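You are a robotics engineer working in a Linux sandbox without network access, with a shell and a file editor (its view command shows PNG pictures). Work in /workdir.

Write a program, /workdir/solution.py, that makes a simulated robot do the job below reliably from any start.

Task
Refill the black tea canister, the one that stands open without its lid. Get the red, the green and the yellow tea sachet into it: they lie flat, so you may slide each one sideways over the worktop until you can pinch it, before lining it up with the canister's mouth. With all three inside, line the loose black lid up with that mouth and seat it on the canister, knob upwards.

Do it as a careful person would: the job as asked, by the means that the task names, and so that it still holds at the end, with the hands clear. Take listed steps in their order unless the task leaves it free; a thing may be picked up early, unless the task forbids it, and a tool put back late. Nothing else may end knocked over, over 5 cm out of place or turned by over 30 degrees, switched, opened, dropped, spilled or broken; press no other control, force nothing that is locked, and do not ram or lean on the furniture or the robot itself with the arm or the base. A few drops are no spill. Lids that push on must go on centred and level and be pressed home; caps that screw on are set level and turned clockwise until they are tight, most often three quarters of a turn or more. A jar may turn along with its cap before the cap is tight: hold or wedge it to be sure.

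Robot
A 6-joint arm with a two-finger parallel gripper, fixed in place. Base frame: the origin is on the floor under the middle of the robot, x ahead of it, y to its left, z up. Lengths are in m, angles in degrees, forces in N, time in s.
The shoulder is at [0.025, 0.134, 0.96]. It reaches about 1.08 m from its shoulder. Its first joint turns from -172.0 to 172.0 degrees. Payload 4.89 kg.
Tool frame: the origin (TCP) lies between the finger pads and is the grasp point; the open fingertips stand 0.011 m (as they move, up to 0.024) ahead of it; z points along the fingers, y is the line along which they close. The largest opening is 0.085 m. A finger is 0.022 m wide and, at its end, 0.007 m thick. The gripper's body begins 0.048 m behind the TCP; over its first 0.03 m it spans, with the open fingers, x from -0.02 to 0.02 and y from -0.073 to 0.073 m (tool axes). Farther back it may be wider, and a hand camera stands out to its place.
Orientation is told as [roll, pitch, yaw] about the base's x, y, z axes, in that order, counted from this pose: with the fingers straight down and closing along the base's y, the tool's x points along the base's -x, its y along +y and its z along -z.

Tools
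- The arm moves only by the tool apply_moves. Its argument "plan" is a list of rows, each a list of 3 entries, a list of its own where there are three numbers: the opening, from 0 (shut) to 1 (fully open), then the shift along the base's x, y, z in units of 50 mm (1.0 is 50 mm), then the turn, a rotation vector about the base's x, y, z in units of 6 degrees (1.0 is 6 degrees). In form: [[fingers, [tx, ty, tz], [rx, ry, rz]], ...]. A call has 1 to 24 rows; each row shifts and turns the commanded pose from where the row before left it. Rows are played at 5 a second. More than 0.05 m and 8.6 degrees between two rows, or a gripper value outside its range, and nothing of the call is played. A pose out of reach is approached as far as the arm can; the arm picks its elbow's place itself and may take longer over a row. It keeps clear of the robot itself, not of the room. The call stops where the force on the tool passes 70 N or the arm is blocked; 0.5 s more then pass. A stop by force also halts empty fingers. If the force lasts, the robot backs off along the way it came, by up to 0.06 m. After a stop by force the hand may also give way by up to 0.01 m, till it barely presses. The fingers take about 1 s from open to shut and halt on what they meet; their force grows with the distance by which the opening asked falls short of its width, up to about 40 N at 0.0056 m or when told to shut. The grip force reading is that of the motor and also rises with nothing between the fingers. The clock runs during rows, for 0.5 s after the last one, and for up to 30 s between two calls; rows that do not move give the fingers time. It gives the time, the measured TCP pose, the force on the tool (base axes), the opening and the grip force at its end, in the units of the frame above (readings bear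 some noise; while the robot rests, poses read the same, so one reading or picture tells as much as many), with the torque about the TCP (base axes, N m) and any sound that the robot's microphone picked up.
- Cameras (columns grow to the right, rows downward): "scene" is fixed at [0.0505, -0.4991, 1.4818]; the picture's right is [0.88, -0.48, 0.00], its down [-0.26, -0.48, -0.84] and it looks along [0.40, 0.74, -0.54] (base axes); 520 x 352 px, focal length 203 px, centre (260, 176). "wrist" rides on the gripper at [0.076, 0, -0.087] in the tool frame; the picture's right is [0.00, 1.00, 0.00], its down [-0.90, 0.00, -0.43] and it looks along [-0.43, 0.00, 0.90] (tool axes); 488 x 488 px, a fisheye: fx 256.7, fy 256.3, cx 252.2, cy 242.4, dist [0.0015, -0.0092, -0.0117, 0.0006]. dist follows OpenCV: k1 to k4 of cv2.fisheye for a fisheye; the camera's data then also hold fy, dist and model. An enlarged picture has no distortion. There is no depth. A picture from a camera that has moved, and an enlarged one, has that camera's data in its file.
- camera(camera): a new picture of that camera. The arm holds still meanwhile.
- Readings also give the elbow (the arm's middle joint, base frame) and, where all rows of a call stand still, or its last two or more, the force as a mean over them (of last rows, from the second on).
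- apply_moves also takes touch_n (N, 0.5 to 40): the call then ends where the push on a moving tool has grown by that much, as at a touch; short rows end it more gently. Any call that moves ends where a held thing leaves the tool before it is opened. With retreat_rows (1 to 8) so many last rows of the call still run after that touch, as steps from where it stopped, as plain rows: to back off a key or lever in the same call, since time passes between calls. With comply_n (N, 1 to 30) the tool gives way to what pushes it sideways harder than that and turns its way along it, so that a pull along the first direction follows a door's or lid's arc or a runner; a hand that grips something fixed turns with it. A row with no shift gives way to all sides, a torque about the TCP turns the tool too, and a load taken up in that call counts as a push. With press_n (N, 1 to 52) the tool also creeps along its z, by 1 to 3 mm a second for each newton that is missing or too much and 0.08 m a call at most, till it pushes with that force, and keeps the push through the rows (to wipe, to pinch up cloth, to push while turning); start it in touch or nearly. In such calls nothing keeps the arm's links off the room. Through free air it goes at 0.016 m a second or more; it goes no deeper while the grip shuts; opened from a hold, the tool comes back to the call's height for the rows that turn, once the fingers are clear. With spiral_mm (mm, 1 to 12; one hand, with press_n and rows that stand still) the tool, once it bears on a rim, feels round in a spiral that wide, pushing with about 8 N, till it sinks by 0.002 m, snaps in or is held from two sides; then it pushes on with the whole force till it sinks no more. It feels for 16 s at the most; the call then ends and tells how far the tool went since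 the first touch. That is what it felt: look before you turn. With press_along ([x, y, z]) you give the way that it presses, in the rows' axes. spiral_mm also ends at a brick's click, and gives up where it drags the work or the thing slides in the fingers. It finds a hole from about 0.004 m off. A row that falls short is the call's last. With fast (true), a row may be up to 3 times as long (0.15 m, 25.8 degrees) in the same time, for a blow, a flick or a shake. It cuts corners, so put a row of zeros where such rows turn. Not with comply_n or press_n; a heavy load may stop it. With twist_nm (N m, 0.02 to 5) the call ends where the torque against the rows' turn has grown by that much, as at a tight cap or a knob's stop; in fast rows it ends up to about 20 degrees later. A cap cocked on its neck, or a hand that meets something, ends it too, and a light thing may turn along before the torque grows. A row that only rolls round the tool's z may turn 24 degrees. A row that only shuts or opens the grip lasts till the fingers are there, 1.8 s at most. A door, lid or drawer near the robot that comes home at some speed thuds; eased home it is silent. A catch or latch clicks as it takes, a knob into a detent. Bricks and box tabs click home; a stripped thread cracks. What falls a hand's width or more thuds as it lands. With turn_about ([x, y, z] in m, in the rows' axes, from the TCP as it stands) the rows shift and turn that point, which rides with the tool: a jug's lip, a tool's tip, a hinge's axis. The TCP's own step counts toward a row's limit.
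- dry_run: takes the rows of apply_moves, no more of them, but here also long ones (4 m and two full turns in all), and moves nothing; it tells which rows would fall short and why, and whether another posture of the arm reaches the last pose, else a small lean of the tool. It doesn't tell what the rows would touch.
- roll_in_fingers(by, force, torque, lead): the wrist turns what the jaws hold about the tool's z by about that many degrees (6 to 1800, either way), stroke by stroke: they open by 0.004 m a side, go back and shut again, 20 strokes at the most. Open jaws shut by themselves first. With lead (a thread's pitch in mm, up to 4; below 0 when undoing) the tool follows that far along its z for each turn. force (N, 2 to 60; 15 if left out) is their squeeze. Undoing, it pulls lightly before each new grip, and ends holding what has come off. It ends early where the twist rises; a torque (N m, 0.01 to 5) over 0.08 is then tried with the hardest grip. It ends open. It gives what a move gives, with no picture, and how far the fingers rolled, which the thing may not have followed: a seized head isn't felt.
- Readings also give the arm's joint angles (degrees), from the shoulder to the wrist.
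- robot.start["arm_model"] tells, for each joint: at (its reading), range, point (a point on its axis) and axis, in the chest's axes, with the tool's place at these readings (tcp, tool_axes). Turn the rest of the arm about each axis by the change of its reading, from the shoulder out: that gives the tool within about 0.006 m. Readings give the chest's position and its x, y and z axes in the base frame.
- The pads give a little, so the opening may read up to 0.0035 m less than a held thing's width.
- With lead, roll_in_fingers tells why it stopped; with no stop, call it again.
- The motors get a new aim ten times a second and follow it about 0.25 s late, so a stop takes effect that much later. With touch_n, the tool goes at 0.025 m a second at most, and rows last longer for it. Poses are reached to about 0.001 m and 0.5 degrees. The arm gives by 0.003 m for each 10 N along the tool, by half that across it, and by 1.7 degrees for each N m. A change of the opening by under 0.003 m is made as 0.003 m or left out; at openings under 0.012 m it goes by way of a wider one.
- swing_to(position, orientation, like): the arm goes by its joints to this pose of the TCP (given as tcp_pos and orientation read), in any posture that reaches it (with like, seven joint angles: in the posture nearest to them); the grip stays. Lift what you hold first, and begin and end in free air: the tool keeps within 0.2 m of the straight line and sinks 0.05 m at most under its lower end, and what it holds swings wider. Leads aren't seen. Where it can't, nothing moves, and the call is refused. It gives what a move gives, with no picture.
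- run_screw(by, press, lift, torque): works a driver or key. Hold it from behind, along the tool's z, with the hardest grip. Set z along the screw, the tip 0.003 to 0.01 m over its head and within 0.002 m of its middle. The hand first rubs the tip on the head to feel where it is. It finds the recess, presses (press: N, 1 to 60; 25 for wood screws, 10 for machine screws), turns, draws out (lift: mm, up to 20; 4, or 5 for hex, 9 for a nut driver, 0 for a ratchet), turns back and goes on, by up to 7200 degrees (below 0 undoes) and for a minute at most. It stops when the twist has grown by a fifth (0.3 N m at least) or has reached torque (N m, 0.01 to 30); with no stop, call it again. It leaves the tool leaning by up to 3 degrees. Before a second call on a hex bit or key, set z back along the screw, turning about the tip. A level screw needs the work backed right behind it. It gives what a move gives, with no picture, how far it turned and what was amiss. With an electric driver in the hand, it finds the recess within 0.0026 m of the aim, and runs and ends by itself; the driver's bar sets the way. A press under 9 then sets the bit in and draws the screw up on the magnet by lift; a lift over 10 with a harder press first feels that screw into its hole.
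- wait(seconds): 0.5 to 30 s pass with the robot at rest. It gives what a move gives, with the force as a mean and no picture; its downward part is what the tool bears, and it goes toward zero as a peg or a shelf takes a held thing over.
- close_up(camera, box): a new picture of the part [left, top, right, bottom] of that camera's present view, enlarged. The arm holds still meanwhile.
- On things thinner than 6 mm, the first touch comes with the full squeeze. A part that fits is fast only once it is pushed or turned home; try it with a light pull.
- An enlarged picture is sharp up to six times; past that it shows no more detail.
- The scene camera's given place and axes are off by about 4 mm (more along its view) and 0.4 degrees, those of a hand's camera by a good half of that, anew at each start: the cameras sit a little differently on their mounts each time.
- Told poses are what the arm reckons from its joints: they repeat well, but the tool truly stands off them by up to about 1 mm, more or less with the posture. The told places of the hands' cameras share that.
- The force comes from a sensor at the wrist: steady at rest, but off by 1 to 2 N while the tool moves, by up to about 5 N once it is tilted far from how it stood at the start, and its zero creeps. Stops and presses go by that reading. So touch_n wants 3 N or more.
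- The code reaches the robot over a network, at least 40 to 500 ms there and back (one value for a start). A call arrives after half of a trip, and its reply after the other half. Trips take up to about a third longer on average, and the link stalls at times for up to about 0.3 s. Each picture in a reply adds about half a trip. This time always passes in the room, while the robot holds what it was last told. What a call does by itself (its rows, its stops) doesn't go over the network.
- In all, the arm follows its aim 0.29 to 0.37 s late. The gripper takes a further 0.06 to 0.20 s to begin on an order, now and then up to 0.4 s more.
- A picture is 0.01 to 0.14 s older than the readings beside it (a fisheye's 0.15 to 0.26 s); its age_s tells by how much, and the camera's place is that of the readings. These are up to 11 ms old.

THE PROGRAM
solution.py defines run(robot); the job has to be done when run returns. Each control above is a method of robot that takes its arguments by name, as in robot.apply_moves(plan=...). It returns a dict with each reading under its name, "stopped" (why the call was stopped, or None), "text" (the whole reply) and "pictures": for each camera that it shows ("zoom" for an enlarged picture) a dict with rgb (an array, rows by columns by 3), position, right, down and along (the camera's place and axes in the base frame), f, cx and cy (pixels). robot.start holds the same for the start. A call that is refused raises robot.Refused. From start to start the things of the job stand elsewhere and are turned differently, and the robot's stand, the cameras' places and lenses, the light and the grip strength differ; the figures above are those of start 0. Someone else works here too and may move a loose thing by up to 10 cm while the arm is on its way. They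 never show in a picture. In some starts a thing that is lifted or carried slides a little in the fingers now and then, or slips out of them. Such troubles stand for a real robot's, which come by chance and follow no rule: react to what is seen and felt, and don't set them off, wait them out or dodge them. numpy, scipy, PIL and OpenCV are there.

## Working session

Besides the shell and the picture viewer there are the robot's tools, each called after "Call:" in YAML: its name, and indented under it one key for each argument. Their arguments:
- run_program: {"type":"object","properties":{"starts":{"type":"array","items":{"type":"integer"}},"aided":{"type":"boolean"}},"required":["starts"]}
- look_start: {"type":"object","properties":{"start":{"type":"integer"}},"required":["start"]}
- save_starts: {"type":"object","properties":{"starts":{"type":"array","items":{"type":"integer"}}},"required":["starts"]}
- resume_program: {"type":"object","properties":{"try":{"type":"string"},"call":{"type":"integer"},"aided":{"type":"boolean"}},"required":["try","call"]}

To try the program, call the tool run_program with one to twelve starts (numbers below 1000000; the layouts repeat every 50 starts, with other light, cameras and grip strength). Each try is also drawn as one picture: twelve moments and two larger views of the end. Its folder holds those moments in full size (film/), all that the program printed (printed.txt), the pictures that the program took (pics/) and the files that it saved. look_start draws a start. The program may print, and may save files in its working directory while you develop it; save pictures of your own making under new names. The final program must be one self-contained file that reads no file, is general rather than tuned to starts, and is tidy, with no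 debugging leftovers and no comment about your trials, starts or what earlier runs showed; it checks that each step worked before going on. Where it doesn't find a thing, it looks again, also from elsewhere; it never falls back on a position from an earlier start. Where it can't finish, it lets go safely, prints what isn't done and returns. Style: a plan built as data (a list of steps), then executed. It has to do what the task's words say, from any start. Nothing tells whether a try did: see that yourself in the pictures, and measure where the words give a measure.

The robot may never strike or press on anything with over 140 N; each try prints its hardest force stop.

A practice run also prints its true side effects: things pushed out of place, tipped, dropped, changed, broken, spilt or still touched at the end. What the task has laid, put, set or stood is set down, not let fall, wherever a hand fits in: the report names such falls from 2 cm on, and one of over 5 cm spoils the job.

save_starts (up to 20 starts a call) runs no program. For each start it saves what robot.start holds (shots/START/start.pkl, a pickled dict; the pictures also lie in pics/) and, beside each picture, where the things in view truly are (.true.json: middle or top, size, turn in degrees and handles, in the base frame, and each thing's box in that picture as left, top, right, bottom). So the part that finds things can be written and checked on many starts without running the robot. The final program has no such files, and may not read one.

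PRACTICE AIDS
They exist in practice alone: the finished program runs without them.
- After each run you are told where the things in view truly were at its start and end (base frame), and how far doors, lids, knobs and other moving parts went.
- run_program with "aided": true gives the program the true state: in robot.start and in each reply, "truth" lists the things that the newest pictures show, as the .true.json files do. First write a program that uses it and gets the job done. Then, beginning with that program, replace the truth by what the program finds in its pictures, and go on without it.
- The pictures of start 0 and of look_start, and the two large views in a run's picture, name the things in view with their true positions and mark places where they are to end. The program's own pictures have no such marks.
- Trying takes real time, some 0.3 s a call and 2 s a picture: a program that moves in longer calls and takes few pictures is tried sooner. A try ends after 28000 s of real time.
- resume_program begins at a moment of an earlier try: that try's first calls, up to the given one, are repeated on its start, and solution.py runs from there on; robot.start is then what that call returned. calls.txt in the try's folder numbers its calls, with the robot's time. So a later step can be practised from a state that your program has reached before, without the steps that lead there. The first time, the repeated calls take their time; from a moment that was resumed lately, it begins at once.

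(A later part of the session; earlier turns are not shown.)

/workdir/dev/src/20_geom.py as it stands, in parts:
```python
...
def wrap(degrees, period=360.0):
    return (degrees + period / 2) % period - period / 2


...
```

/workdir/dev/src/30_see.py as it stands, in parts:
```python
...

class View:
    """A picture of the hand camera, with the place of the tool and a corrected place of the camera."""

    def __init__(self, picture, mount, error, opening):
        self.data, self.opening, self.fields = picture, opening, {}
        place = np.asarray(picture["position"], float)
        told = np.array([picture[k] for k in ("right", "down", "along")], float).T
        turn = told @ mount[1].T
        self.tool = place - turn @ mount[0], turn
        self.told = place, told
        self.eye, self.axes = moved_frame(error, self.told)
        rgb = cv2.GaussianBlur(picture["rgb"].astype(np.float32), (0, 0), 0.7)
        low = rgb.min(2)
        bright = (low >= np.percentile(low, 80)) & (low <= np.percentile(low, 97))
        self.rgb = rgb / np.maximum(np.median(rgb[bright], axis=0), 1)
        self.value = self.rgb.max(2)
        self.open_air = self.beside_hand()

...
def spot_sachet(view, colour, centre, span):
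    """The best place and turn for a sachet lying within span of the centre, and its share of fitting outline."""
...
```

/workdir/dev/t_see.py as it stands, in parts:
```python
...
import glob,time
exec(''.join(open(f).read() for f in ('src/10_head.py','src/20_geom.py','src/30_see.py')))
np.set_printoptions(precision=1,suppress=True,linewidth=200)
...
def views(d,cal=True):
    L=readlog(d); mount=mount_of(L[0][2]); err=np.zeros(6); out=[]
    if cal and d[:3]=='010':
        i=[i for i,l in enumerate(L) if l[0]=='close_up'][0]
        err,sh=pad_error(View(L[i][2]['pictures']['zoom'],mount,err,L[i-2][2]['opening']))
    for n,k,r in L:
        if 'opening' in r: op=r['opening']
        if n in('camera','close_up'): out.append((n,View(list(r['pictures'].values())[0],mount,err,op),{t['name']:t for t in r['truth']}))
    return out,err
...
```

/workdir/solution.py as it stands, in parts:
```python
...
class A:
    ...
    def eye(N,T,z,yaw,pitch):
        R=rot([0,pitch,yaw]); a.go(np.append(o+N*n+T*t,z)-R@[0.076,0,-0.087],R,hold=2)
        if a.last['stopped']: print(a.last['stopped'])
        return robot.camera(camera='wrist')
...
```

```bash
cd /workdir/dev; python3 - <<'E'
s=open('src/30_see.py').read()
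s=s.replace('''    def __init__(self, picture, mount, error, opening):
        self.data, self.opening, self.fields = picture, opening, {}
        place = np.asarray(picture["position"], float)
        told = np.array([picture[k] for k in ("right", "down", "along")], float).T
        turn = told @ mount[1].T
        self.tool = place - turn @ mount[0], turn
        self.told = place, told
''','''    def __init__(self, picture, reading, mount, error):
        self.data, self.opening, self.fields = picture, reading["opening"], {}
        told = camera_axes(picture)
        self.tool = np.array(reading["tcp_pos"]), told @ mount[1].T
        self.told = self.tool[0] + self.tool[1] @ mount[0], told
''')
s=s.replace('''class View:''','''def camera_axes(picture):
    return np.array([picture[k] for k in ("right", "down", "along")], float).T


class View:''')
open('src/30_see.py','w').write(s)
s=open('t_see.py').read()
s=s.replace("mount,err,L[i-2][2]['opening'])","L[i-2][2],mount,err)").replace("op=r['opening']","op=r").replace("[0],mount,err,op)","[0],op,mount,err)")
open('t_see.py','w').write(s)
E
cat > t1.py <<'E'
exec(open('t_see.py').read().split("if __name__")[0])
NM={'red':'black tea sachet','green':'green tea sachet','yellow':'camomile sachet'}
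E=[];Z=[];ER=[]
t0=time.time()
for d in runs+sorted(x.split('/')[-1] for x in glob.glob('../runs/009_*')):
    V,err=views(d); line=d
    if d[:3]=='010': ER.append(err)
    TT={}
    for n,v,T in V: TT.update(T)
    for col,nm in NM.items():
        line+=' |'
        for n,v,T in V:
            if n!='camera': continue
            t=TT[nm]; c=np.array(t['centre']); c[2]=0.9125
            fr,sh=spot_sachet(v,col,np.array([0.72,0.35,0.9125]),0.42)
            if fr is None: line+='   -  '; continue
            e=(fr[0]-c)[:2]*1000; dy=wrap(np.degrees(np.arctan2(fr[1][1,0],fr[1][0,0]))-t['yaw'],180)
            ok=np.hypot(*e)<6 and abs(dy)<6
            line+=f" {sh:.2f}{' ' if ok else ('T' if np.hypot(*e)<9 else 'X')}"
            if ok and sh>0.85 and d[:3]=='010':
                r=(c-v.eye)[:2]; E.append([*e,dy]); Z.append([e@r/np.linalg.norm(r),np.linalg.norm(r)/(v.eye[2]-0.91)])
    print(line)
E=np.array(E);Z=np.array(Z); print(E.mean(0),E.std(0),'height bias mm',(Z[:,0]@Z[:,1])/(Z[:,1]@Z[:,1]),time.time()-t0, np.mean(ER,0)*1000)
E
python3 t1.py
```

```text
010_start11 |   -     -     -   0.58  0.47T 0.50  0.50  | 0.45X   -   0.47T 0.94  0.50    -   0.48T | 0.53    -   0.98  1.00  0.47  0.98    -  
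010_start17 | 0.50    -   0.47  0.50  0.50    -     -   | 0.42T   -   0.50  0.62  0.47T 0.36    -   | 0.58    -   0.69  1.00  0.58  0.95    -  
010_start19 | 0.53    -   0.36X 0.55  0.50    -     -   | 0.44    -   0.53  0.64  0.47    -     -   | 0.62    -   0.59  1.00  0.70    -     -  
010_start2 | 0.44    -   0.42T 0.50  0.50    -     -   | 0.42X   -   0.47X 0.66  0.48  0.42    -   | 0.55    -   0.80  0.91  0.80  0.92    -  
010_start22 | 0.45X   -   0.44T 0.73  0.47T   -     -   | 0.45T   -   0.39T 0.89  0.59    -   0.33T | 0.70  0.39T 0.81  0.72  0.83    -     -  
010_start27 | 0.50    -   0.47  0.67  0.47T   -     -   |   -     -   0.00  0.33  0.56  0.44    -   | 0.50    -     -   0.98  0.89    -     -  
010_start29 | 0.42X   -   0.00  0.50  0.47T 0.73    -   | 0.45X   -   0.52  0.56  0.50  0.94    -   | 0.42X 0.36  0.91  1.00  0.42    -     -  
010_start3 | 0.41X   -   0.50  0.95  0.67  0.14X 0.48  | 0.39X   -   0.50T 0.62  0.55    -     -   | 0.47T   -   0.94  0.83    -   0.81  0.52 
010_start32 | 0.95    -   0.56  0.78  0.73    -   0.38  | 0.47T   -   0.73  0.75  0.47T   -     -   | 0.39    -   0.56  0.84  0.45X 1.00  0.89 
010_start6 | 0.44    -   0.47X 0.80  0.66    -     -   | 0.48    -   0.59  0.78  0.48  0.56    -   | 0.83    -   0.92  0.95  0.97    -   0.42 
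009_start1 | 0.55  0.31T 0.55  0.52  0.58    -     -   | 0.50  0.47  0.53  0.62  0.47    -     -   | 0.59  0.89  1.00    -   0.81  1.00  0.45 
009_start10 | 0.50  0.44  0.50  0.48  0.52    -     -   | 0.50  0.55  0.56  0.47T 0.50  0.31T 0.39T |   -   0.31  0.34T 0.48    -   1.00  0.72 
009_start13 |   -     -   0.55  0.44X 0.52  0.47X 0.75  | 0.52  0.53T 0.56  0.62  0.73    -     -   | 0.52  0.88  0.94    -   0.73  0.95  0.52 
009_start18 |   -   0.38  0.78  0.72  0.38  0.58  0.61  | 0.45T 0.58  0.84  0.50T 0.73  0.48    -   | 0.42X 0.53  0.84  0.52  0.77  1.00  0.80 
[-0.1 -0.5 -0. ] [0.9 1.5 0.4] height bias mm -1.0135973006655734 130.8768026828766 [ 0.   0.5 -2.   0.1  0.1  1.1]
```

```bash
cd /workdir; ls; ls dev src runs; cat src/10_head.py src/20_geom.py
```

```text
dev
pics
runs
shots
solution.py
start0
dev:
a.png
b.png
common.py
corner.py
handfit.py
hook.py
lib0.py
mont.py
src
t1.py
t_ik.py
t_see.py

runs:
002_start1
005_start5
006_start5
007_start5
008_start5
009_start1
009_start10
009_start13
009_start18
010_start11
010_start17
010_start19
010_start2
010_start22
010_start27
010_start29
010_start3
010_start32
010_start6ls: cannot access 'src': No such file or directory
cat: src/10_head.py: No such file or directory
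cat: src/20_geom.py: No such file or directory
```

```bash
cd /workdir; cat src/30_see.py; cat dev/corner.py
```

```text
from common import *
def corner(p,z=0.875):
    g=np.log(cv2.GaussianBlur(p['rgb'].min(2).astype(np.float32),(0,0),0.8)+8)
    best=(-1,)
    a=np.arange(-0.3,1.0,0.004); N,T=np.meshgrid(a,a-0.2,indexing='ij')
    for th in np.radians(np.arange(30,60.1,0.5)):
        n=np.array([np.cos(th),np.sin(th)]); t=np.array([n[1],-n[0]])
        uv=project(p,np.stack([N*n[0]+T*t[0],N*n[1]+T*t[1],np.full_like(N,z)],-1)).astype(np.float32)
        I=cv2.remap(g,uv[...,0],uv[...,1],cv2.INTER_LINEAR)
        Gn=np.clip(np.roll(I,-1,0)-np.roll(I,1,0),-.8,.8); Gt=np.clip(np.roll(I,-1,1)-np.roll(I,1,1),-.8,.8)
        L=100
        S=cv2.blur(Gn,(L,1),anchor=(L-1,0))+cv2.blur(Gt,(1,L),anchor=(0,L-1)); S[:L]=0;S[:,:L]=0;S[-2:]=0;S[:,-2:]=0
        i,j=np.unravel_index(S.argmax(),S.shape)
        if S[i,j]>best[0]: best=(S[i,j],np.degrees(th),N[i,j],T[i,j])
    return best
for k in range(35):
    s,T=load(k); b=corner(s['pictures']['wrist']); th=np.radians(b[1]); n=np.array([np.cos(th),np.sin(th)]); t=np.array([n[1],-n[0]])
    print(k,np.round(b,3),' '.join(f"{nm[:3]+nm[-3:]}({v['centre'][:2]@n-b[2]:.2f},{v['centre'][:2]@t-b[3]:.2f})" for nm,v in sorted(T.items())))cat: src/30_see.py: No such file or directory
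```

```bash
cd /workdir; cat dev/common.py dev/hook.py dev/t_see.py dev/t1.py dev/mont.py; cat solution.py
```

```text
import numpy as np, cv2, json, pickle, glob
def project(p, P):
    P=np.asarray(P,float)
    d=P-np.asarray(p['position'])
    x=d@np.asarray(p['right']); y=d@np.asarray(p['down']); z=d@np.asarray(p['along'])
    if p.get('model')=='fisheye':
        r=np.hypot(x,y); th=np.arctan2(r,z); k=p['dist']
        td=th*(1+k[0]*th**2+k[1]*th**4+k[2]*th**6+k[3]*th**8)
        s=td/np.maximum(r,1e-9)
        u=p['cx']+p['f']*x*s; v=p['cy']+p['fy']*y*s
        bad=th>1.3
    else:
        u=p['cx']+p['f']*x/z; v=p['cy']+p.get('fy',p['f'])*y/z; bad=z<=0
    u=np.where(bad,-1e4,u); v=np.where(bad,-1e4,v)
    return np.stack([u,v],-1)
def ortho(p,z,x0,x1,y0,y1,res):
    xs=np.arange(x1,x0,-res); ys=np.arange(y1,y0,-res)
    X,Y=np.meshgrid(xs,ys,indexing='ij')
    uv=project(p,np.stack([X,Y,np.full_like(X,z)],-1)).astype(np.float32)
    return cv2.remap(p['rgb'],uv[...,0],uv[...,1],cv2.INTER_CUBIC)
def load(n):
    s=pickle.load(open(f'/workdir/shots/{n}/start.pkl','rb'))
    T={}
    for c in ('scene','wrist'):
        for t in json.load(open(f'/workdir/shots/{n}/pics/000_{c}.true.json'))['things']: T[t['name']]=t
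    return s,T
def rays(p,uv):
    uv=np.asarray(uv,float)
    a=(uv[...,0]-p['cx'])/p['f']; b=(uv[...,1]-p['cy'])/p.get('fy',p['f'])
    if p.get('model')=='fisheye':
        td=np.hypot(a,b); th=td.copy(); k=p['dist']
        for _ in range(12): th=td/(1+k[0]*th**2+k[1]*th**4+k[2]*th**6+k[3]*th**8)
        s=np.sin(th)/np.maximum(td,1e-9); a,b,c=a*s,b*s,np.cos(th)
    else: c=np.ones_like(a)
    d=a[...,None]*p['right']+b[...,None]*p['down']+c[...,None]*p['along']
    return d/np.linalg.norm(d,axis=-1,keepdims=True)
def onplane(p,uv,z):
    d=rays(p,uv); return p['position']+d*((z-p['position'][2])/d[...,2])[...,None]
def pk(f): return list(pickle.load(open(f,'rb'))['pictures'].values())[0]
def tri(obs):
    A=np.zeros((3,3)); b=np.zeros(3)
    for p,uv in obs:
        d=rays(p,uv); M=np.eye(3)-np.outer(d,d); A+=M; b+=M@p['position']
    return np.linalg.solve(A,b)
def readlog(d):
    out=[]; f=open(f'/workdir/runs/{d}/log.pkl','rb')
    while True:
        try: out.append(pickle.load(f))
        except EOFError: return out


class Recorder:
    def __init__(s, robot):
        import pickle
        s.r=robot; s.start=robot.start; s.Refused=robot.Refused; s.f=open('log.pkl','wb'); s.p=pickle
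        s.p.dump(('start',{},robot.start),s.f); s.f.flush()
    def __getattr__(s, name):
        def call(**k):
            r=getattr(s.r,name)(**k); s.p.dump((name,k,r),s.f); s.f.flush(); return r
        return call
from common import readlog, load
from lib0 import rot
import glob,time
exec(''.join(open(f).read() for f in ('src/10_head.py','src/20_geom.py','src/30_see.py')))
np.set_printoptions(precision=1,suppress=True,linewidth=200)
def mount_of(s):
    p=s['pictures']['wrist']; R=rot(s['orientation'])
    return (p['position']-s['tcp_pos'])@R, R.T@np.array([p[k] for k in ('right','down','along')]).T
def views(d,cal=True):
    L=readlog(d); mount=mount_of(L[0][2]); err=np.zeros(6); out=[]
    if cal and d[:3]=='010':
        i=[i for i,l in enumerate(L) if l[0]=='close_up'][0]
        err,sh=pad_error(View(L[i][2]['pictures']['zoom'],L[i-2][2],mount,err))
    for n,k,r in L:
        if 'opening' in r: op=r
        if n in('camera','close_up'): out.append((n,View(list(r['pictures'].values())[0],op,mount,err),{t['name']:t for t in r['truth']}))
    return out,err
runs=sorted(x.split('/')[-1] for x in glob.glob('../runs/010_*'))
if __name__=='__main__':
  M=np.array([np.append(m[0],m[1][:,2]) for m in (mount_of(load(k)[0]) for k in range(35))]); print(M.mean(0)*1000,M.std(0)*1000)
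  for d in runs:
    for cal in (0,1):
        V,err=views(d,cal); v,T=V[-1][1],V[-2][2]; c=np.array(T['tea canister']['centre']); c[2]=TOP
        x,sh=fit_black(v,c,CANISTER,(0.012,0.005,0.002),lift=0.02)
        print(d if not cal else '   cal',err*1000 if cal else '',((x-c)@v.axes)*1000,round(sh,2),end=' ')
    print()
exec(open('t_see.py').read().split("if __name__")[0])
NM={'red':'black tea sachet','green':'green tea sachet','yellow':'camomile sachet'}
E=[];Z=[];ER=[]
t0=time.time()
for d in runs+sorted(x.split('/')[-1] for x in glob.glob('../runs/009_*')):
    V,err=views(d); line=d
    if d[:3]=='010': ER.append(err)
    TT={}
    for n,v,T in V: TT.update(T)
    for col,nm in NM.items():
        line+=' |'
        for n,v,T in V:
            if n!='camera': continue
            t=TT[nm]; c=np.array(t['centre']); c[2]=0.9125
            fr,sh=spot_sachet(v,col,np.array([0.72,0.35,0.9125]),0.42)
            if fr is None: line+='   -  '; continue
            e=(fr[0]-c)[:2]*1000; dy=wrap(np.degrees(np.arctan2(fr[1][1,0],fr[1][0,0]))-t['yaw'],180)
            ok=np.hypot(*e)<6 and abs(dy)<6
            line+=f" {sh:.2f}{' ' if ok else ('T' if np.hypot(*e)<9 else 'X')}"
            if ok and sh>0.85 and d[:3]=='010':
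                r=(c-v.eye)[:2]; E.append([*e,dy]); Z.append([e@r/np.linalg.norm(r),np.linalg.norm(r)/(v.eye[2]-0.91)])
    print(line)
E=np.array(E);Z=np.array(Z); print(E.mean(0),E.std(0),'height bias mm',(Z[:,0]@Z[:,1])/(Z[:,1]@Z[:,1]),time.time()-t0, np.mean(ER,0)*1000)
import sys,cv2,numpy as np,pickle
def rd(f):
    if f.endswith('.pkl'):
        r=pickle.load(open(f,'rb')); return list(r['pictures'].values())[0]['rgb'][...,::-1]
    return cv2.imread(f)
out,cols,size,gam=sys.argv[1],int(sys.argv[2]),int(sys.argv[3]),float(sys.argv[4])
ims=[]
for f in sys.argv[5:]:
    im=rd(f); s=size/max(im.shape[:2]); im=cv2.resize(im,None,fx=s,fy=s,interpolation=cv2.INTER_AREA if s<1 else cv2.INTER_CUBIC)
    im=(255*(im/255.)**gam).astype(np.uint8)
    c=np.zeros((size,size,3),np.uint8); c[:im.shape[0],:im.shape[1]]=im[:size,:size]
    cv2.putText(c,'/'.join(f.split('/')[-3:])[-40:],(3,14),0,0.45,(0,255,255),1); ims.append(c)
while len(ims)%cols: ims.append(np.zeros_like(ims[0]))
cv2.imwrite(out,np.vstack([np.hstack(ims[i:i+cols]) for i in range(0,len(ims),cols)]))
import numpy as np, cv2, pickle
from scipy.spatial.transform import Rotation as Rot
R0=np.diag([-1.,1.,-1.])
def rot(o): return Rot.from_euler('xyz',o,degrees=True).as_matrix()@R0
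class A:
    def __init__(s,robot):
        s.r=robot; s.last=robot.start; s.p=np.array(s.last['tcp_pos']); s.R=rot(s.last['orientation']); s.g=min(1,s.last['opening']/0.085); s.n=0
    def show(s,tag=''):
        l=s.last
        print(tag,l['clock'],l['tcp_pos'],l['orientation'],'F',l['force'],'M',l['moment'],'op',l['opening'],l['grip_force'],l['stopped'],l.get('joint angles'),list(l.get('pictures',{})))
    def go(s,p=None,R=None,g=None,step=0.04,hold=1,tag='',**k):
        p=s.p if p is None else np.array(p,float); R=s.R if R is None else R; g=s.g if g is None else g
        d=p-s.p; w=Rot.from_matrix(R@s.R.T).as_rotvec(degrees=True)
        n=int(max(1,np.ceil(np.linalg.norm(d)/step),np.ceil(np.linalg.norm(w)/8)))
        rows=[[g,list(d/n/0.05),list(w/n/6)]]*n+[[g,[0,0,0],[0,0,0]]]*hold
        for i in range(0,len(rows),24):
            s.last=s.r.apply_moves(plan=rows[i:i+24],**k)
            if s.last['stopped']: break
        s.g=g
        if s.last['stopped']: s.p=np.array(s.last['tcp_pos']); s.R=rot(s.last['orientation'])
        else: s.p=p; s.R=R
        s.show(tag); return s.last
    def pic(s,name,cam='wrist',box=None):
        r=s.r.camera(camera=cam) if box is None else s.r.close_up(camera=cam,box=box)
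        p=list(r['pictures'].values())[0]
        pickle.dump(r,open(name+'.pkl','wb'))
        return p
def project(p, P):
    P=np.asarray(P,float)
    d=P-np.asarray(p['position'])
    x=d@np.asarray(p['right']); y=d@np.asarray(p['down']); z=d@np.asarray(p['along'])
    if p.get('model')=='fisheye':
        r=np.hypot(x,y); th=np.arctan2(r,z); k=p['dist']
        td=th*(1+k[0]*th**2+k[1]*th**4+k[2]*th**6+k[3]*th**8)
        s=td/np.maximum(r,1e-9)
        u=p['cx']+p['f']*x*s; v=p['cy']+p['fy']*y*s
    else:
        u=p['cx']+p['f']*x/z; v=p['cy']+p.get('fy',p['f'])*y/z
    return np.stack([u,v],-1)
def boxat(p,P,h):
    u,v=project(p,P); return [int(u-h),int(v-h),int(u+h),int(v+h)]
def corner(p,z=0.875):
    g=np.log(cv2.GaussianBlur(p['rgb'].min(2).astype(np.float32),(0,0),0.8)+8)
    best=(-1,)
    a=np.arange(-0.3,1.0,0.004); N,T=np.meshgrid(a,a-0.2,indexing='ij')
    for th in np.radians(np.arange(42,48.1,0.5)):
        n=np.array([np.cos(th),np.sin(th)]); t=np.array([n[1],-n[0]])
        uv=project(p,np.stack([N*n[0]+T*t[0],N*n[1]+T*t[1],np.full_like(N,z)],-1)).astype(np.float32)
        I=cv2.remap(g,uv[...,0],uv[...,1],cv2.INTER_LINEAR)
        Gn=np.clip(np.roll(I,-1,0)-np.roll(I,1,0),-.8,.8); Gt=np.clip(np.roll(I,-1,1)-np.roll(I,1,1),-.8,.8)
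        L=100
        S=cv2.blur(Gn,(L,1),anchor=(L-1,0))+cv2.blur(Gt,(1,L),anchor=(0,L-1)); S[:L]=0;S[:,:L]=0;S[-2:]=0;S[:,-2:]=0
        i,j=np.unravel_index(S.argmax(),S.shape)
        if S[i,j]>best[0]: best=(S[i,j],np.degrees(th),N[i,j]*n+T[i,j]*t,n,t)
    return best
def run(robot):
    robot=Recorder(robot); a=A(robot); a.show=lambda t:None
    _,th,o,n,t=corner(robot.start['pictures']['wrist'])
    def eye(N,T,z,yaw,pitch):
        R=rot([0,pitch,yaw]); a.go(np.append(o+N*n+T*t,z)-R@[0.076,0,-0.087],R,hold=2)
        if a.last['stopped']: print(a.last['stopped'])
        return robot.camera(camera='wrist')
    eye(-0.2,-0.2,1.36,20,0)
    eye(-0.16,0.08,1.12,-45,0); robot.close_up(camera='wrist',box=[132,190,372,430])
    for v in ((0.0,0.14,1.30,60,-15),(0.10,-0.08,1.30,40,-10),(0.08,-0.36,1.30,5,-15)):
        r=eye(*v)
    a.go([0.45,0.3,1.2],rot([0,0,-100]))
    r=eye(0.28,-0.05,1.25,-125,30)
    can=[x for x in r['truth'] if x['name']=='tea canister'][0]['centre']
    r=eye((can[:2]-o)@n,(can[:2]-o)@t,1.225,np.degrees(np.arctan2(can[1],can[0]-0.06))-165,35)
    robot.close_up(camera='wrist',box=boxat(r['pictures']['wrist'],np.array(can)+[0,0,0.07],115))


class Recorder:
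    def __init__(s, robot):
        import pickle
        s.r=robot; s.start=robot.start; s.Refused=robot.Refused; s.f=open('log.pkl','wb'); s.p=pickle
        s.p.dump(('start',{},robot.start),s.f); s.f.flush()
    def __getattr__(s, name):
        def call(**k):
            r=getattr(s.r,name)(**k); s.p.dump((name,k,r),s.f); s.f.flush(); return r
        return call
```

```bash
cd /workdir/dev; cat src/10_head.py src/20_geom.py
```

```text
"""Refill the open tea canister with the three sachets and seat its lid.

A pose is [x, y, z, yaw, pitch] in metres and degrees: the fingers always close along a level
line. With a positive pitch the hand camera rides on top and looks straight down.
"""
from collections import namedtuple
from itertools import product

import cv2
import numpy as np
from scipy.optimize import least_squares
from scipy.spatial.transform import Rotation

# Sizes of the things (m). Profiles are (radius, height over the foot).
SACHET = np.array([0.062, 0.072, 0.005])
CANISTER = ((0.0685, 0.015), (0.056, 0.145))
CANISTER_FOOT, MOUTH, CANISTER_HEIGHT = 0.070, 0.0535, 0.145
LID = ((0.059, 0.0105),)
LID_PLUG, LID_DOME, LID_HEIGHT = 0.008, 0.021, 0.048
KNOB_RADIUS, KNOB_HEIGHT = 0.019, 0.0415
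KETTLE = ((0.088, 0.02), (0.062, 0.21))
KETTLE_ROOM, KETTLE_HEIGHT = 0.112, 0.235
COLOURS = ("red", "green", "yellow")
HUES = {"red": (350, 20, 0.05), "green": (115, 40, 0.05), "yellow": (44, 14, 0.16)}  # middle, spread, least chroma
TINTS = {"red": (1, -1, 0), "green": (-0.7, 1, -0.3), "yellow": (0.5, 0.5, -1)}
LYING = (0.02, 0.02, 1e-5, 1e-5, 1e-5, 0.3)  # how far a fit may shift and turn a sachet that lies flat

# The fitted kitchen, as boxes (low, high) in (depth, right, up) from the worktop's inner corner.
TOP = 0.91
DEPTH = 0.61
CUPBOARD = ((0.305, -0.15, 1.355), (1.0, 1.0, 3.0))
SINK = ((0.05, -1.5, 0.0), (0.56, -0.36, TOP + 0.006))

# The arm and the hand.
AXIS, SHOULDER_SIDE, UPPER_ARM, FOREARM = np.array([0.06, 0.0, 0.96]), 0.1335, 0.425, 0.392
WRIST, HAND_LENGTH, REACH, ROLL_LIMIT = 0.0997, 0.242, 0.803, 169
WIDEST, PAD_HALF = 0.085, 0.011
TRAVEL = TOP + CANISTER_HEIGHT + 0.03
UP = np.array([0.0, 0.0, 1.0])


class Setback(Exception):
    """A step did not work out; the message tells what was seen or felt."""


# ---------------------------------------------------------------- geometry of the arm

def heading(degrees):
    """Level unit vectors at these headings."""
    a = np.radians(degrees)
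    return np.stack([np.cos(a), np.sin(a), np.zeros_like(a)], -1)


def unit(v):
    return v / np.linalg.norm(v, axis=-1, keepdims=True)


def wrap(degrees, period=360.0):
    return (degrees + period / 2) % period - period / 2


def tool_axes(pose):
    """The tool's x, y and z as matrix columns, for one pose or many."""
    ahead, pitch = heading(pose[..., 3]), np.radians(pose[..., 4:5])
    return np.stack([np.sin(pitch) * UP - np.cos(pitch) * ahead, heading(pose[..., 3] + 90),
                     -np.cos(pitch) * UP - np.sin(pitch) * ahead], -1)


def pose_with(point, at, yaw, pitch):
    """The pose that brings a point of the tool frame to a place in the room."""
    pose = np.array([0.0, 0.0, 0.0, yaw, pitch])
    pose[:3] = at - tool_axes(pose) @ point
    return pose


def shifted(pose, shift):
    return pose + np.append(shift, (0.0, 0.0))


def between(a, b, step, turn):
    """Poses from a to b, at most this step and this turn apart."""
    count = max(np.linalg.norm(b[:3] - a[:3]) / step, np.linalg.norm(b[3:] - a[3:]) / turn, 1)
    return np.linspace(a, b, int(np.ceil(count)) + 1)


def fingertip(opening):
    """How far the fingertips stand ahead of the TCP; they swing forward as they close."""
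    return np.sqrt(0.0572 ** 2 - (opening / 2 - 0.0055) ** 2) - 0.0327


def finger_balls(opening, side):
    """Balls (x, y, z, radius) in the tool frame that cover one finger and its links."""
    face, tip = opening / 2, fingertip(opening)
    balls = []
    for back, thick, half, radius in ((0.002, 0.0075, 0.011, 0.002), (0.009, 0.008, 0.011, 0.003),
                                      (0.018, 0.009, 0.011, 0.004), (0.028, 0.0135, 0.0125, 0.005),
                                      (0.037, 0.019, 0.0135, 0.005), (0.045, 0.027, 0.0135, 0.005),
                                      (0.052, 0.031, 0.0135, 0.006)):
        balls += [(x * (half - radius), face + thick - radius, tip - back, radius) for x in (-1, 0, 1)]
    for share in (0.0, 0.35, 0.7, 1.0):
        outer = np.array([face + 0.0255, tip - 0.051]) * (1 - share) + share * np.array([0.061, -0.088])
        inner = np.array([face + 0.0075, tip - 0.0445]) * (1 - share) + share * np.array([0.0132, -0.0775])
        balls += [(0.0, *outer, 0.008), (0.0135, *inner, 0.006), (-0.0135, *inner, 0.006)]
    return np.array(balls) * (1, side, 1, 1)


def hand_balls(opening):
    """Balls that cover the fingers, the gripper's body, its camera and the box on its back."""
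    body = [(0, 0, -0.125, 0.041), (0, 0, -0.165, 0.044), (0, 0, -0.205, 0.046), (0, 0, -0.242, 0.05),
            (0, 0, -0.268, 0.048), (0, 0.016, -0.092, 0.03), (0, -0.016, -0.092, 0.03),
            (0.083, 0, -0.102, 0.023), (0.055, 0, -0.114, 0.012)]
    body += [(-0.042, y, z, 0.015) for y in (-0.016, 0.016) for z in (-0.094, -0.114)]
    return np.vstack([finger_balls(opening, 1), finger_balls(opening, -1), body])


def arm_posture(poses):
    """For each pose: the stretch from shoulder to wrist, the last joint's angle, balls over the links."""
    axes = tool_axes(poses)
    along = axes[..., 2]
    centre = poses[:, :3] - HAND_LENGTH * along
    x, y = (centre - AXIS)[:, :2].T
    swing = np.degrees(np.arctan2(y, x) - np.arcsin(np.minimum(1, SHOULDER_SIDE / np.hypot(x, y))))
    out, side = heading(swing), heading(swing + 90)
    bend = unit(np.cross(along, side))
    wrist = centre - WRIST * bend
    far, high = ((wrist - AXIS) * out).sum(1), wrist[:, 2] - AXIS[2]
    stretch = np.hypot(far, high)
    rise = np.arctan2(high, far) + np.arccos(np.clip(
        (stretch ** 2 + UPPER_ARM ** 2 - FOREARM ** 2) / (2 * stretch * UPPER_ARM), -1, 1))
    elbow = AXIS + UPPER_ARM * (np.cos(rise)[:, None] * out + np.sin(rise)[:, None] * UP)
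    closing = axes[..., 1]
    roll = np.degrees(np.arctan2((closing * bend).sum(1), (closing * np.cross(bend, along)).sum(1)))
    roll = swing - poses[:, 3] + wrap(roll - swing + poses[:, 3])
    knee = wrist - SHOULDER_SIDE * side
    links = [centre - 0.05 * bend, wrist, wrist - 0.03 * bend, wrist - 0.065 * side, knee, knee - 0.03 * side]
    links += [knee + share * (elbow - knee) for share in (0.15, 0.3, 0.5)]
    return stretch, roll, np.stack(links, 1)


def box_gap(points, low, high):
    beyond = np.maximum(np.subtract(low, points), points - np.asarray(high))
    return np.linalg.norm(np.maximum(beyond, 0), axis=-1) + np.minimum(beyond.max(-1), 0)


def tower_gap(points, foot, wide, narrow, height, hollow=False):
    """Distance to an upright round thing that narrows from its foot to its top."""
    rise = points[..., 2] - foot[2]
    aside = np.hypot(points[..., 0] - foot[0], points[..., 1] - foot[1]) - np.interp(rise, (0, height), (wide, narrow))
    aside, above = np.abs(aside) if hollow else aside, rise - height
    return np.hypot(np.maximum(aside, 0), np.maximum(above, 0)) + np.minimum(np.maximum(aside, above), 0)
```

```bash
cd /workdir/dev; cat src/30_see.py
```

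```text
# ---------------------------------------------------------------- pictures

def ramp(value, low, high):
    return np.clip((value - low) / (high - low), 0, 1)


def moved_frame(x, frame):
    """A frame (origin, axes) shifted by x[:3] and turned by x[3:], both along its own axes."""
    origin, axes = frame
    return origin + axes @ x[:3], axes @ Rotation.from_rotvec(x[3:]).as_matrix()


def camera_axes(picture):
    return np.array([picture[k] for k in ("right", "down", "along")], float).T


class View:
    """A picture of the hand camera, with the place of the tool and a corrected place of the camera."""

    def __init__(self, picture, reading, mount, error):
        self.data, self.opening, self.fields = picture, reading["opening"], {}
        told = camera_axes(picture)
        self.tool = np.array(reading["tcp_pos"]), told @ mount[1].T
        self.told = self.tool[0] + self.tool[1] @ mount[0], told
        self.eye, self.axes = moved_frame(error, self.told)
        rgb = cv2.GaussianBlur(picture["rgb"].astype(np.float32), (0, 0), 0.7)
        low = rgb.min(2)
        bright = (low >= np.percentile(low, 80)) & (low <= np.percentile(low, 97))
        self.rgb = rgb / np.maximum(np.median(rgb[bright], axis=0), 1)
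        self.value = self.rgb.max(2)
        self.open_air = self.beside_hand()

    def pixels(self, points, frame=None):
        eye, axes = frame or (self.eye, self.axes)
        x, y, z = np.moveaxis((points - eye) @ axes, -1, 0)
        if self.data.get("model") == "fisheye":
            aside = np.maximum(np.hypot(x, y), 1e-9)
            angle = np.minimum(np.arctan2(aside, z), 1.3)
            scale = angle * np.polyval(np.append(self.data["dist"][::-1], 1), angle ** 2) / aside
        else:
            scale = 1 / np.maximum(z, 1e-3)
        return np.stack([self.data["cx"] + self.data["f"] * x * scale,
                         self.data["cy"] + self.data.get("fy", self.data["f"]) * y * scale], -1)

    def at(self, image, points, frame=None):
        """The image's values where these points appear; zero outside the picture."""
        uv = np.clip(self.pixels(points, frame), -9, 9999).astype(np.float32).reshape(-1, 2)
        rows = np.resize(uv, (len(uv) // 1024 + 1, 1024, 2))
        return cv2.remap(image, rows, None, cv2.INTER_LINEAR).ravel()[:len(uv)].reshape(points.shape[:-1])

    def clear(self, points):
        return self.at(self.open_air, points) > 0.9

    def beside_hand(self):
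        """One where the picture shows the room, zero on the hand and beyond the lens's circle."""
        mask = np.zeros(self.value.shape, np.uint8)
        ring = heading(np.arange(0, 360, 10.0)) * 1.7 + UP
        lens = self.pixels(self.eye + ring @ self.axes.T)
        cv2.fillConvexPoly(mask, np.round(lens).astype(np.int32), 1)
        face, tip = self.opening / 2, fingertip(self.opening)
        parts = [[(x, y, z) for x in (-0.02, 0.02) for y in (-0.04, 0.04) for z in (-0.064, -0.11)]]
        for side in (1, -1):
            pad = [(x, face + y, tip + z) for x in (-0.0115, 0.0115) for y in (-0.001, 0.008) for z in (0, -0.039)]
            link = [(x, y, z) for x in (-0.02, 0.02) for y, z in (
                (face, tip - 0.04), (face + 0.033, tip - 0.043), (0.006, -0.075), (0.07, -0.09))]
            back = [(x, face + y, tip + z) for x in (-0.008, 0.008) for y, z in ((0.013, -0.005), (0.03, -0.045),
                                                                                 (0.005, -0.045))]
            parts += [np.array(part) * (1, side, 1) for part in (pad, link, back)]
        for part in parts:
            uv = self.pixels(self.tool[0] + np.array(part) @ self.tool[1].T)
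            cv2.fillConvexPoly(mask, cv2.convexHull(np.round(np.clip(uv, -3000, 3000)).astype(np.int32)), 0)
        return cv2.erode(mask, np.ones((5, 5), np.uint8)).astype(np.float32)

    def colour(self, name):
        """From zero to one: how surely each pixel has this colour, even if glare has paled it."""
        if name not in self.fields:
            hue = cv2.cvtColor(self.rgb, cv2.COLOR_RGB2HSV)[..., 0]
            chroma = (self.value - self.rgb.min(2)) / (self.value + 0.15)
            middle, spread, least = HUES[name]
            self.fields[name] = (ramp(np.abs(wrap(hue - middle)), spread + 3, spread - 3)
                                 * ramp(chroma, least, 1.8 * least) * ramp(self.value, 0.08, 0.14)).astype(np.float32)
        return self.fields[name]

    def tint(self, name):
        """A smooth measure of a colour, whose steps mark the edges of a thing of that colour."""
        return (self.rgb @ np.float32(TINTS[name])) / (self.value + 0.15)


def fit_outline(view, image, outline, start, spread, reaches, least, clear=True):
    """Move a model's outline onto the steps down in an image.

    outline(x) gives points and their outward directions. The result is the fitted x and the
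    share of the outline that lies on a step of at least the given height.
    """
    x, share = np.array(start, float), 0.0
    for reach in reaches:
        points, outward = outline(x)
        offsets = np.linspace(-1.5 * reach, 1.5 * reach, 121)
        across = points[:, None] + offsets[:, None] * outward[:, None]
        sums = np.cumsum(view.at(image, across), axis=1)
        steps = (2 * sums[:, 20:-20] - sums[:, :-40] - sums[:, 40:]) / 20
        best = steps.argmax(1)
        good = (steps.max(1) > least) & (best > 0) & (best < 80)
        if clear:
            good &= view.clear(across[:, 40:81:10]).all(1)
        if good.sum() < 8:
            return x, 0.0
        found = points + (offsets[best + 20] + reach / 80)[:, None] * outward
        along = np.cross(UP if abs(outward[:, 2]).max() < 1e-6 else plane_normal(outward), outward)
        sheet = unit(np.cross(found - view.eye, along))
        sheet /= (sheet * outward).sum(1, keepdims=True)
        scale = max(reach / 6, 0.0004)

        def misses(y):
            return ((outline(y)[0] - found) * sheet).sum(1)[good] / scale

        x = least_squares(lambda y: np.append(misses(y), (y - start) / spread), x, loss="cauchy",
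                          x_scale=spread, max_nfev=12).x
        share = (np.abs(misses(x)) * scale < max(reach / 3, 0.001)).sum() / len(points)
    return x, share


def plane_normal(directions):
    return np.linalg.svd(directions, full_matrices=False)[2][2]


def silhouette(view, feet, profile, count):
    """Points on the outline of upright round things as the view sees them, and their outward directions."""
    outward = heading(np.arange(count) * 360.0 / count)
    radius, height = np.array(profile).T
    feet = np.asarray(feet)[..., None, :]
    out = (((feet - view.eye) * outward).sum(-1)[..., None] + radius) / np.maximum(
        view.eye[2] - feet[..., 2:] - height, 0.01)
    ring = out.argmax(-1)[..., None]
    return feet + radius[ring] * outward + height[ring] * UP, outward


def black_score(view, feet, profile, slack):
    """For each foot: the evidence that a black thing of this profile stands there, and how much is in view."""
    points, outward = silhouette(view, feet, profile, 28)
    inside, outside = points - slack * outward, points + slack * outward
    seen = view.clear(inside) & view.clear(outside)
    dark, light = view.at(view.value, inside), view.at(view.value, outside)
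    edge = ramp((light + 0.04) / (dark + 0.04), 1.4, 2.4) - 1.5 * ramp(dark, 0.3, 0.5)
    return (edge * seen).mean(-1), seen.mean(-1)


def fit_black(view, foot, profile, reaches, lift=1e-5):
    """The foot of a black round thing fitted to its outline; lift is how far its height may differ."""
    return fit_outline(view, -np.sqrt(view.value), lambda x: silhouette(view, x, profile, 90), foot,
                       np.array([0.03, 0.03, lift]), reaches, 0.13)


def copper_at(view, centre, radius):
    """The share of a small level disc that looks like copper, or None if it is out of view."""
    disc = centre + radius * np.vstack([r * heading(np.arange(0, 360, 20.0)) for r in (0.3, 0.6, 0.85)])
    seen = view.clear(disc)
    if seen.mean() < 0.5:
        return None
    red, blue = (view.at(np.ascontiguousarray(view.rgb[..., k]), disc[seen]) for k in (0, 2))
    return float(np.mean(red - blue > 0.025 + 0.2 * red))


def sachet_outline(view, frame):
    """Points on the outline of a sachet, whose frame lies in its middle, and their outward directions."""
    origin, axes = frame
    points, outward = [], []
    for k, side in product((0, 1), (1, -1)):
        out = side * axes[:, k]
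        edge = origin + out * SACHET[k] / 2
        near = np.sign((view.eye - edge) @ axes[:, 2]) * axes[:, 2] * (SACHET[2] / 2 - 0.001)
        edge = edge + (-near if (view.eye - edge) @ out > 0 else near)
        points.append(edge + np.linspace(-0.42, 0.42, 16)[:, None] * SACHET[1 - k] * axes[:, 1 - k])
        outward.append(np.tile(out, (16, 1)))
    return np.vstack(points), np.vstack(outward)


def fit_sachet(view, colour, frame, spread, reaches):
    """A sachet's frame fitted to its outline; spread bounds its shift and turn along its own axes."""
    x, share = fit_outline(view, view.tint(colour), lambda x: sachet_outline(view, moved_frame(x, frame)),
                           np.zeros(6), np.array(spread), reaches, 0.035)
    return moved_frame(x, frame), share


def spot_sachet(view, colour, centre, span):
    """The best place and turn for a sachet lying within span of the centre, and its share of fitting outline."""
    step = 0.003
    line = np.arange(-span, span, step)
    grid = np.stack(np.meshgrid(line, line, [0.0], indexing="ij"), -1)[:, :, 0] + centre
    evidence = view.at(view.colour(colour) * view.open_air, grid + UP * SACHET[2] / 2)
    u, v = np.meshgrid(*[np.arange(-19, 20) * step] * 2, indexing="ij")
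    best = (0.3, None, None)
    for turn in np.arange(0, 180, 10.0):
        c, s, _ = heading(turn)
        beyond = np.maximum(np.abs(c * u + s * v) - SACHET[0] / 2, np.abs(c * v - s * u) - SACHET[1] / 2)
        kernel = np.where(beyond < 0, np.where(beyond > -0.008, 1.3, 0.8), -1.0 * (beyond < 0.008))
        score = cv2.filter2D(evidence, -1, (kernel / (beyond < 0).sum()).astype(np.float32),
                             borderType=cv2.BORDER_CONSTANT)
        if score.max() > best[0]:
            best = score.max(), grid[np.unravel_index(score.argmax(), score.shape)], turn
    if best[1] is None:
        return None, 0.0
    fits = [fit_sachet(view, colour, (best[1], Rotation.from_euler("z", turn, degrees=True).as_matrix()),
                       LYING, (0.008, 0.004, 0.003)) for turn in (best[2], best[2] + 90)]
    return max(fits, key=lambda fit: fit[1])


def pad_error(view):
    """The camera's shift and turn on its mount, from where the edges of the open finger pads appear."""
    face, tip = view.opening / 2, fingertip(view.opening)
    edges = (((-0.005, face, tip - 0.0012), (0.008, face, tip - 0.0012), (0, -1, 0)),
             ((-0.0105, face, tip - 0.008), (-0.0105, face, tip - 0.035), (0, -1, 0)),
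             ((0.011, face + 0.0019, tip - 0.006), (0.011, face + 0.0019, tip - 0.034), (0, 1, 0)))
    lines = [np.array(edge) * (1, side, 1) @ view.tool[1].T for edge in edges for side in (1, -1)]
    points = view.tool[0] + np.vstack([np.linspace(a, b, 12) for a, b, _ in lines])
    along = np.repeat([unit(b - a) for a, b, _ in lines], 12, axis=0)
    outward = np.repeat([out for _, _, out in lines], 12, axis=0)
    image, spread = -np.sqrt(view.value), np.array([0.004, 0.004, 0.004, 0.001, 0.001, 0.005])

    def contrast(shift):
        frame = moved_frame(np.append(shift, np.zeros(3)), view.told)
        return np.minimum(view.at(image, points - 0.001 * outward, frame)
                          - view.at(image, points + 0.001 * outward, frame), 0.3).mean()

    line = np.arange(-0.006, 0.0061, 0.001)
    error = np.append(max(product(line, line, line[::2]), key=contrast), np.zeros(3))
    for reach in (0.002, 0.001):
        frame = moved_frame(error, view.told)
        offsets = np.linspace(-reach, reach, 41)
        across = points[:, None] + offsets[:, None] * outward[:, None]
        steps = -np.gradient(cv2.GaussianBlur(view.at(image, across, frame), (15, 1), 2.5), axis=1)
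        found = view.pixels(points + offsets[steps.argmax(1), None] * outward, frame)
        run = unit(view.pixels(points + 0.001 * along, frame) - view.pixels(points, frame))

        def misses(x):
            off = view.pixels(points, moved_frame(x, view.told)) - found
            return off[:, 0] * run[:, 1] - off[:, 1] * run[:, 0]

        error = least_squares(lambda x: np.append(misses(x) / 0.4, x / spread), error, loss="soft_l1",
                              x_scale=spread).x
    return error, np.mean(np.abs(misses(error)) < 1.0)
```

View /workdir/start0/pics/000_scene.png

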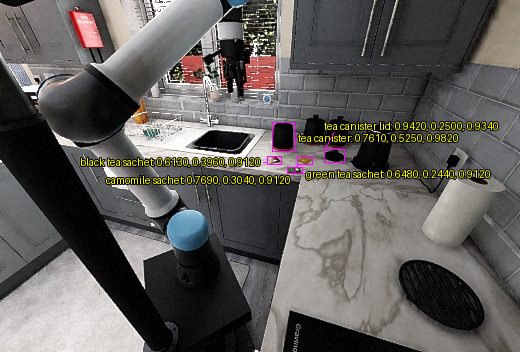

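```bash
cd /workdir/dev; rm -f a.png; cat > t2.py <<'E'
exec(open('t_see.py').read().split("if __name__")[0])
import sys
ims=[]
for d in sys.argv[1:]:
    V,err=views(d)
    row=[v.data['rgb'][...,::-1] for n,v,T in V if n=='camera'][1:]
    ims.append(np.hstack([cv2.resize(r,(400,400),interpolation=cv2.INTER_AREA) for r in row]))
cv2.imwrite('a.png',np.vstack(ims))
E
python3 t2.py 010_start2 010_start11 010_start29
```

```text
(no output)
```

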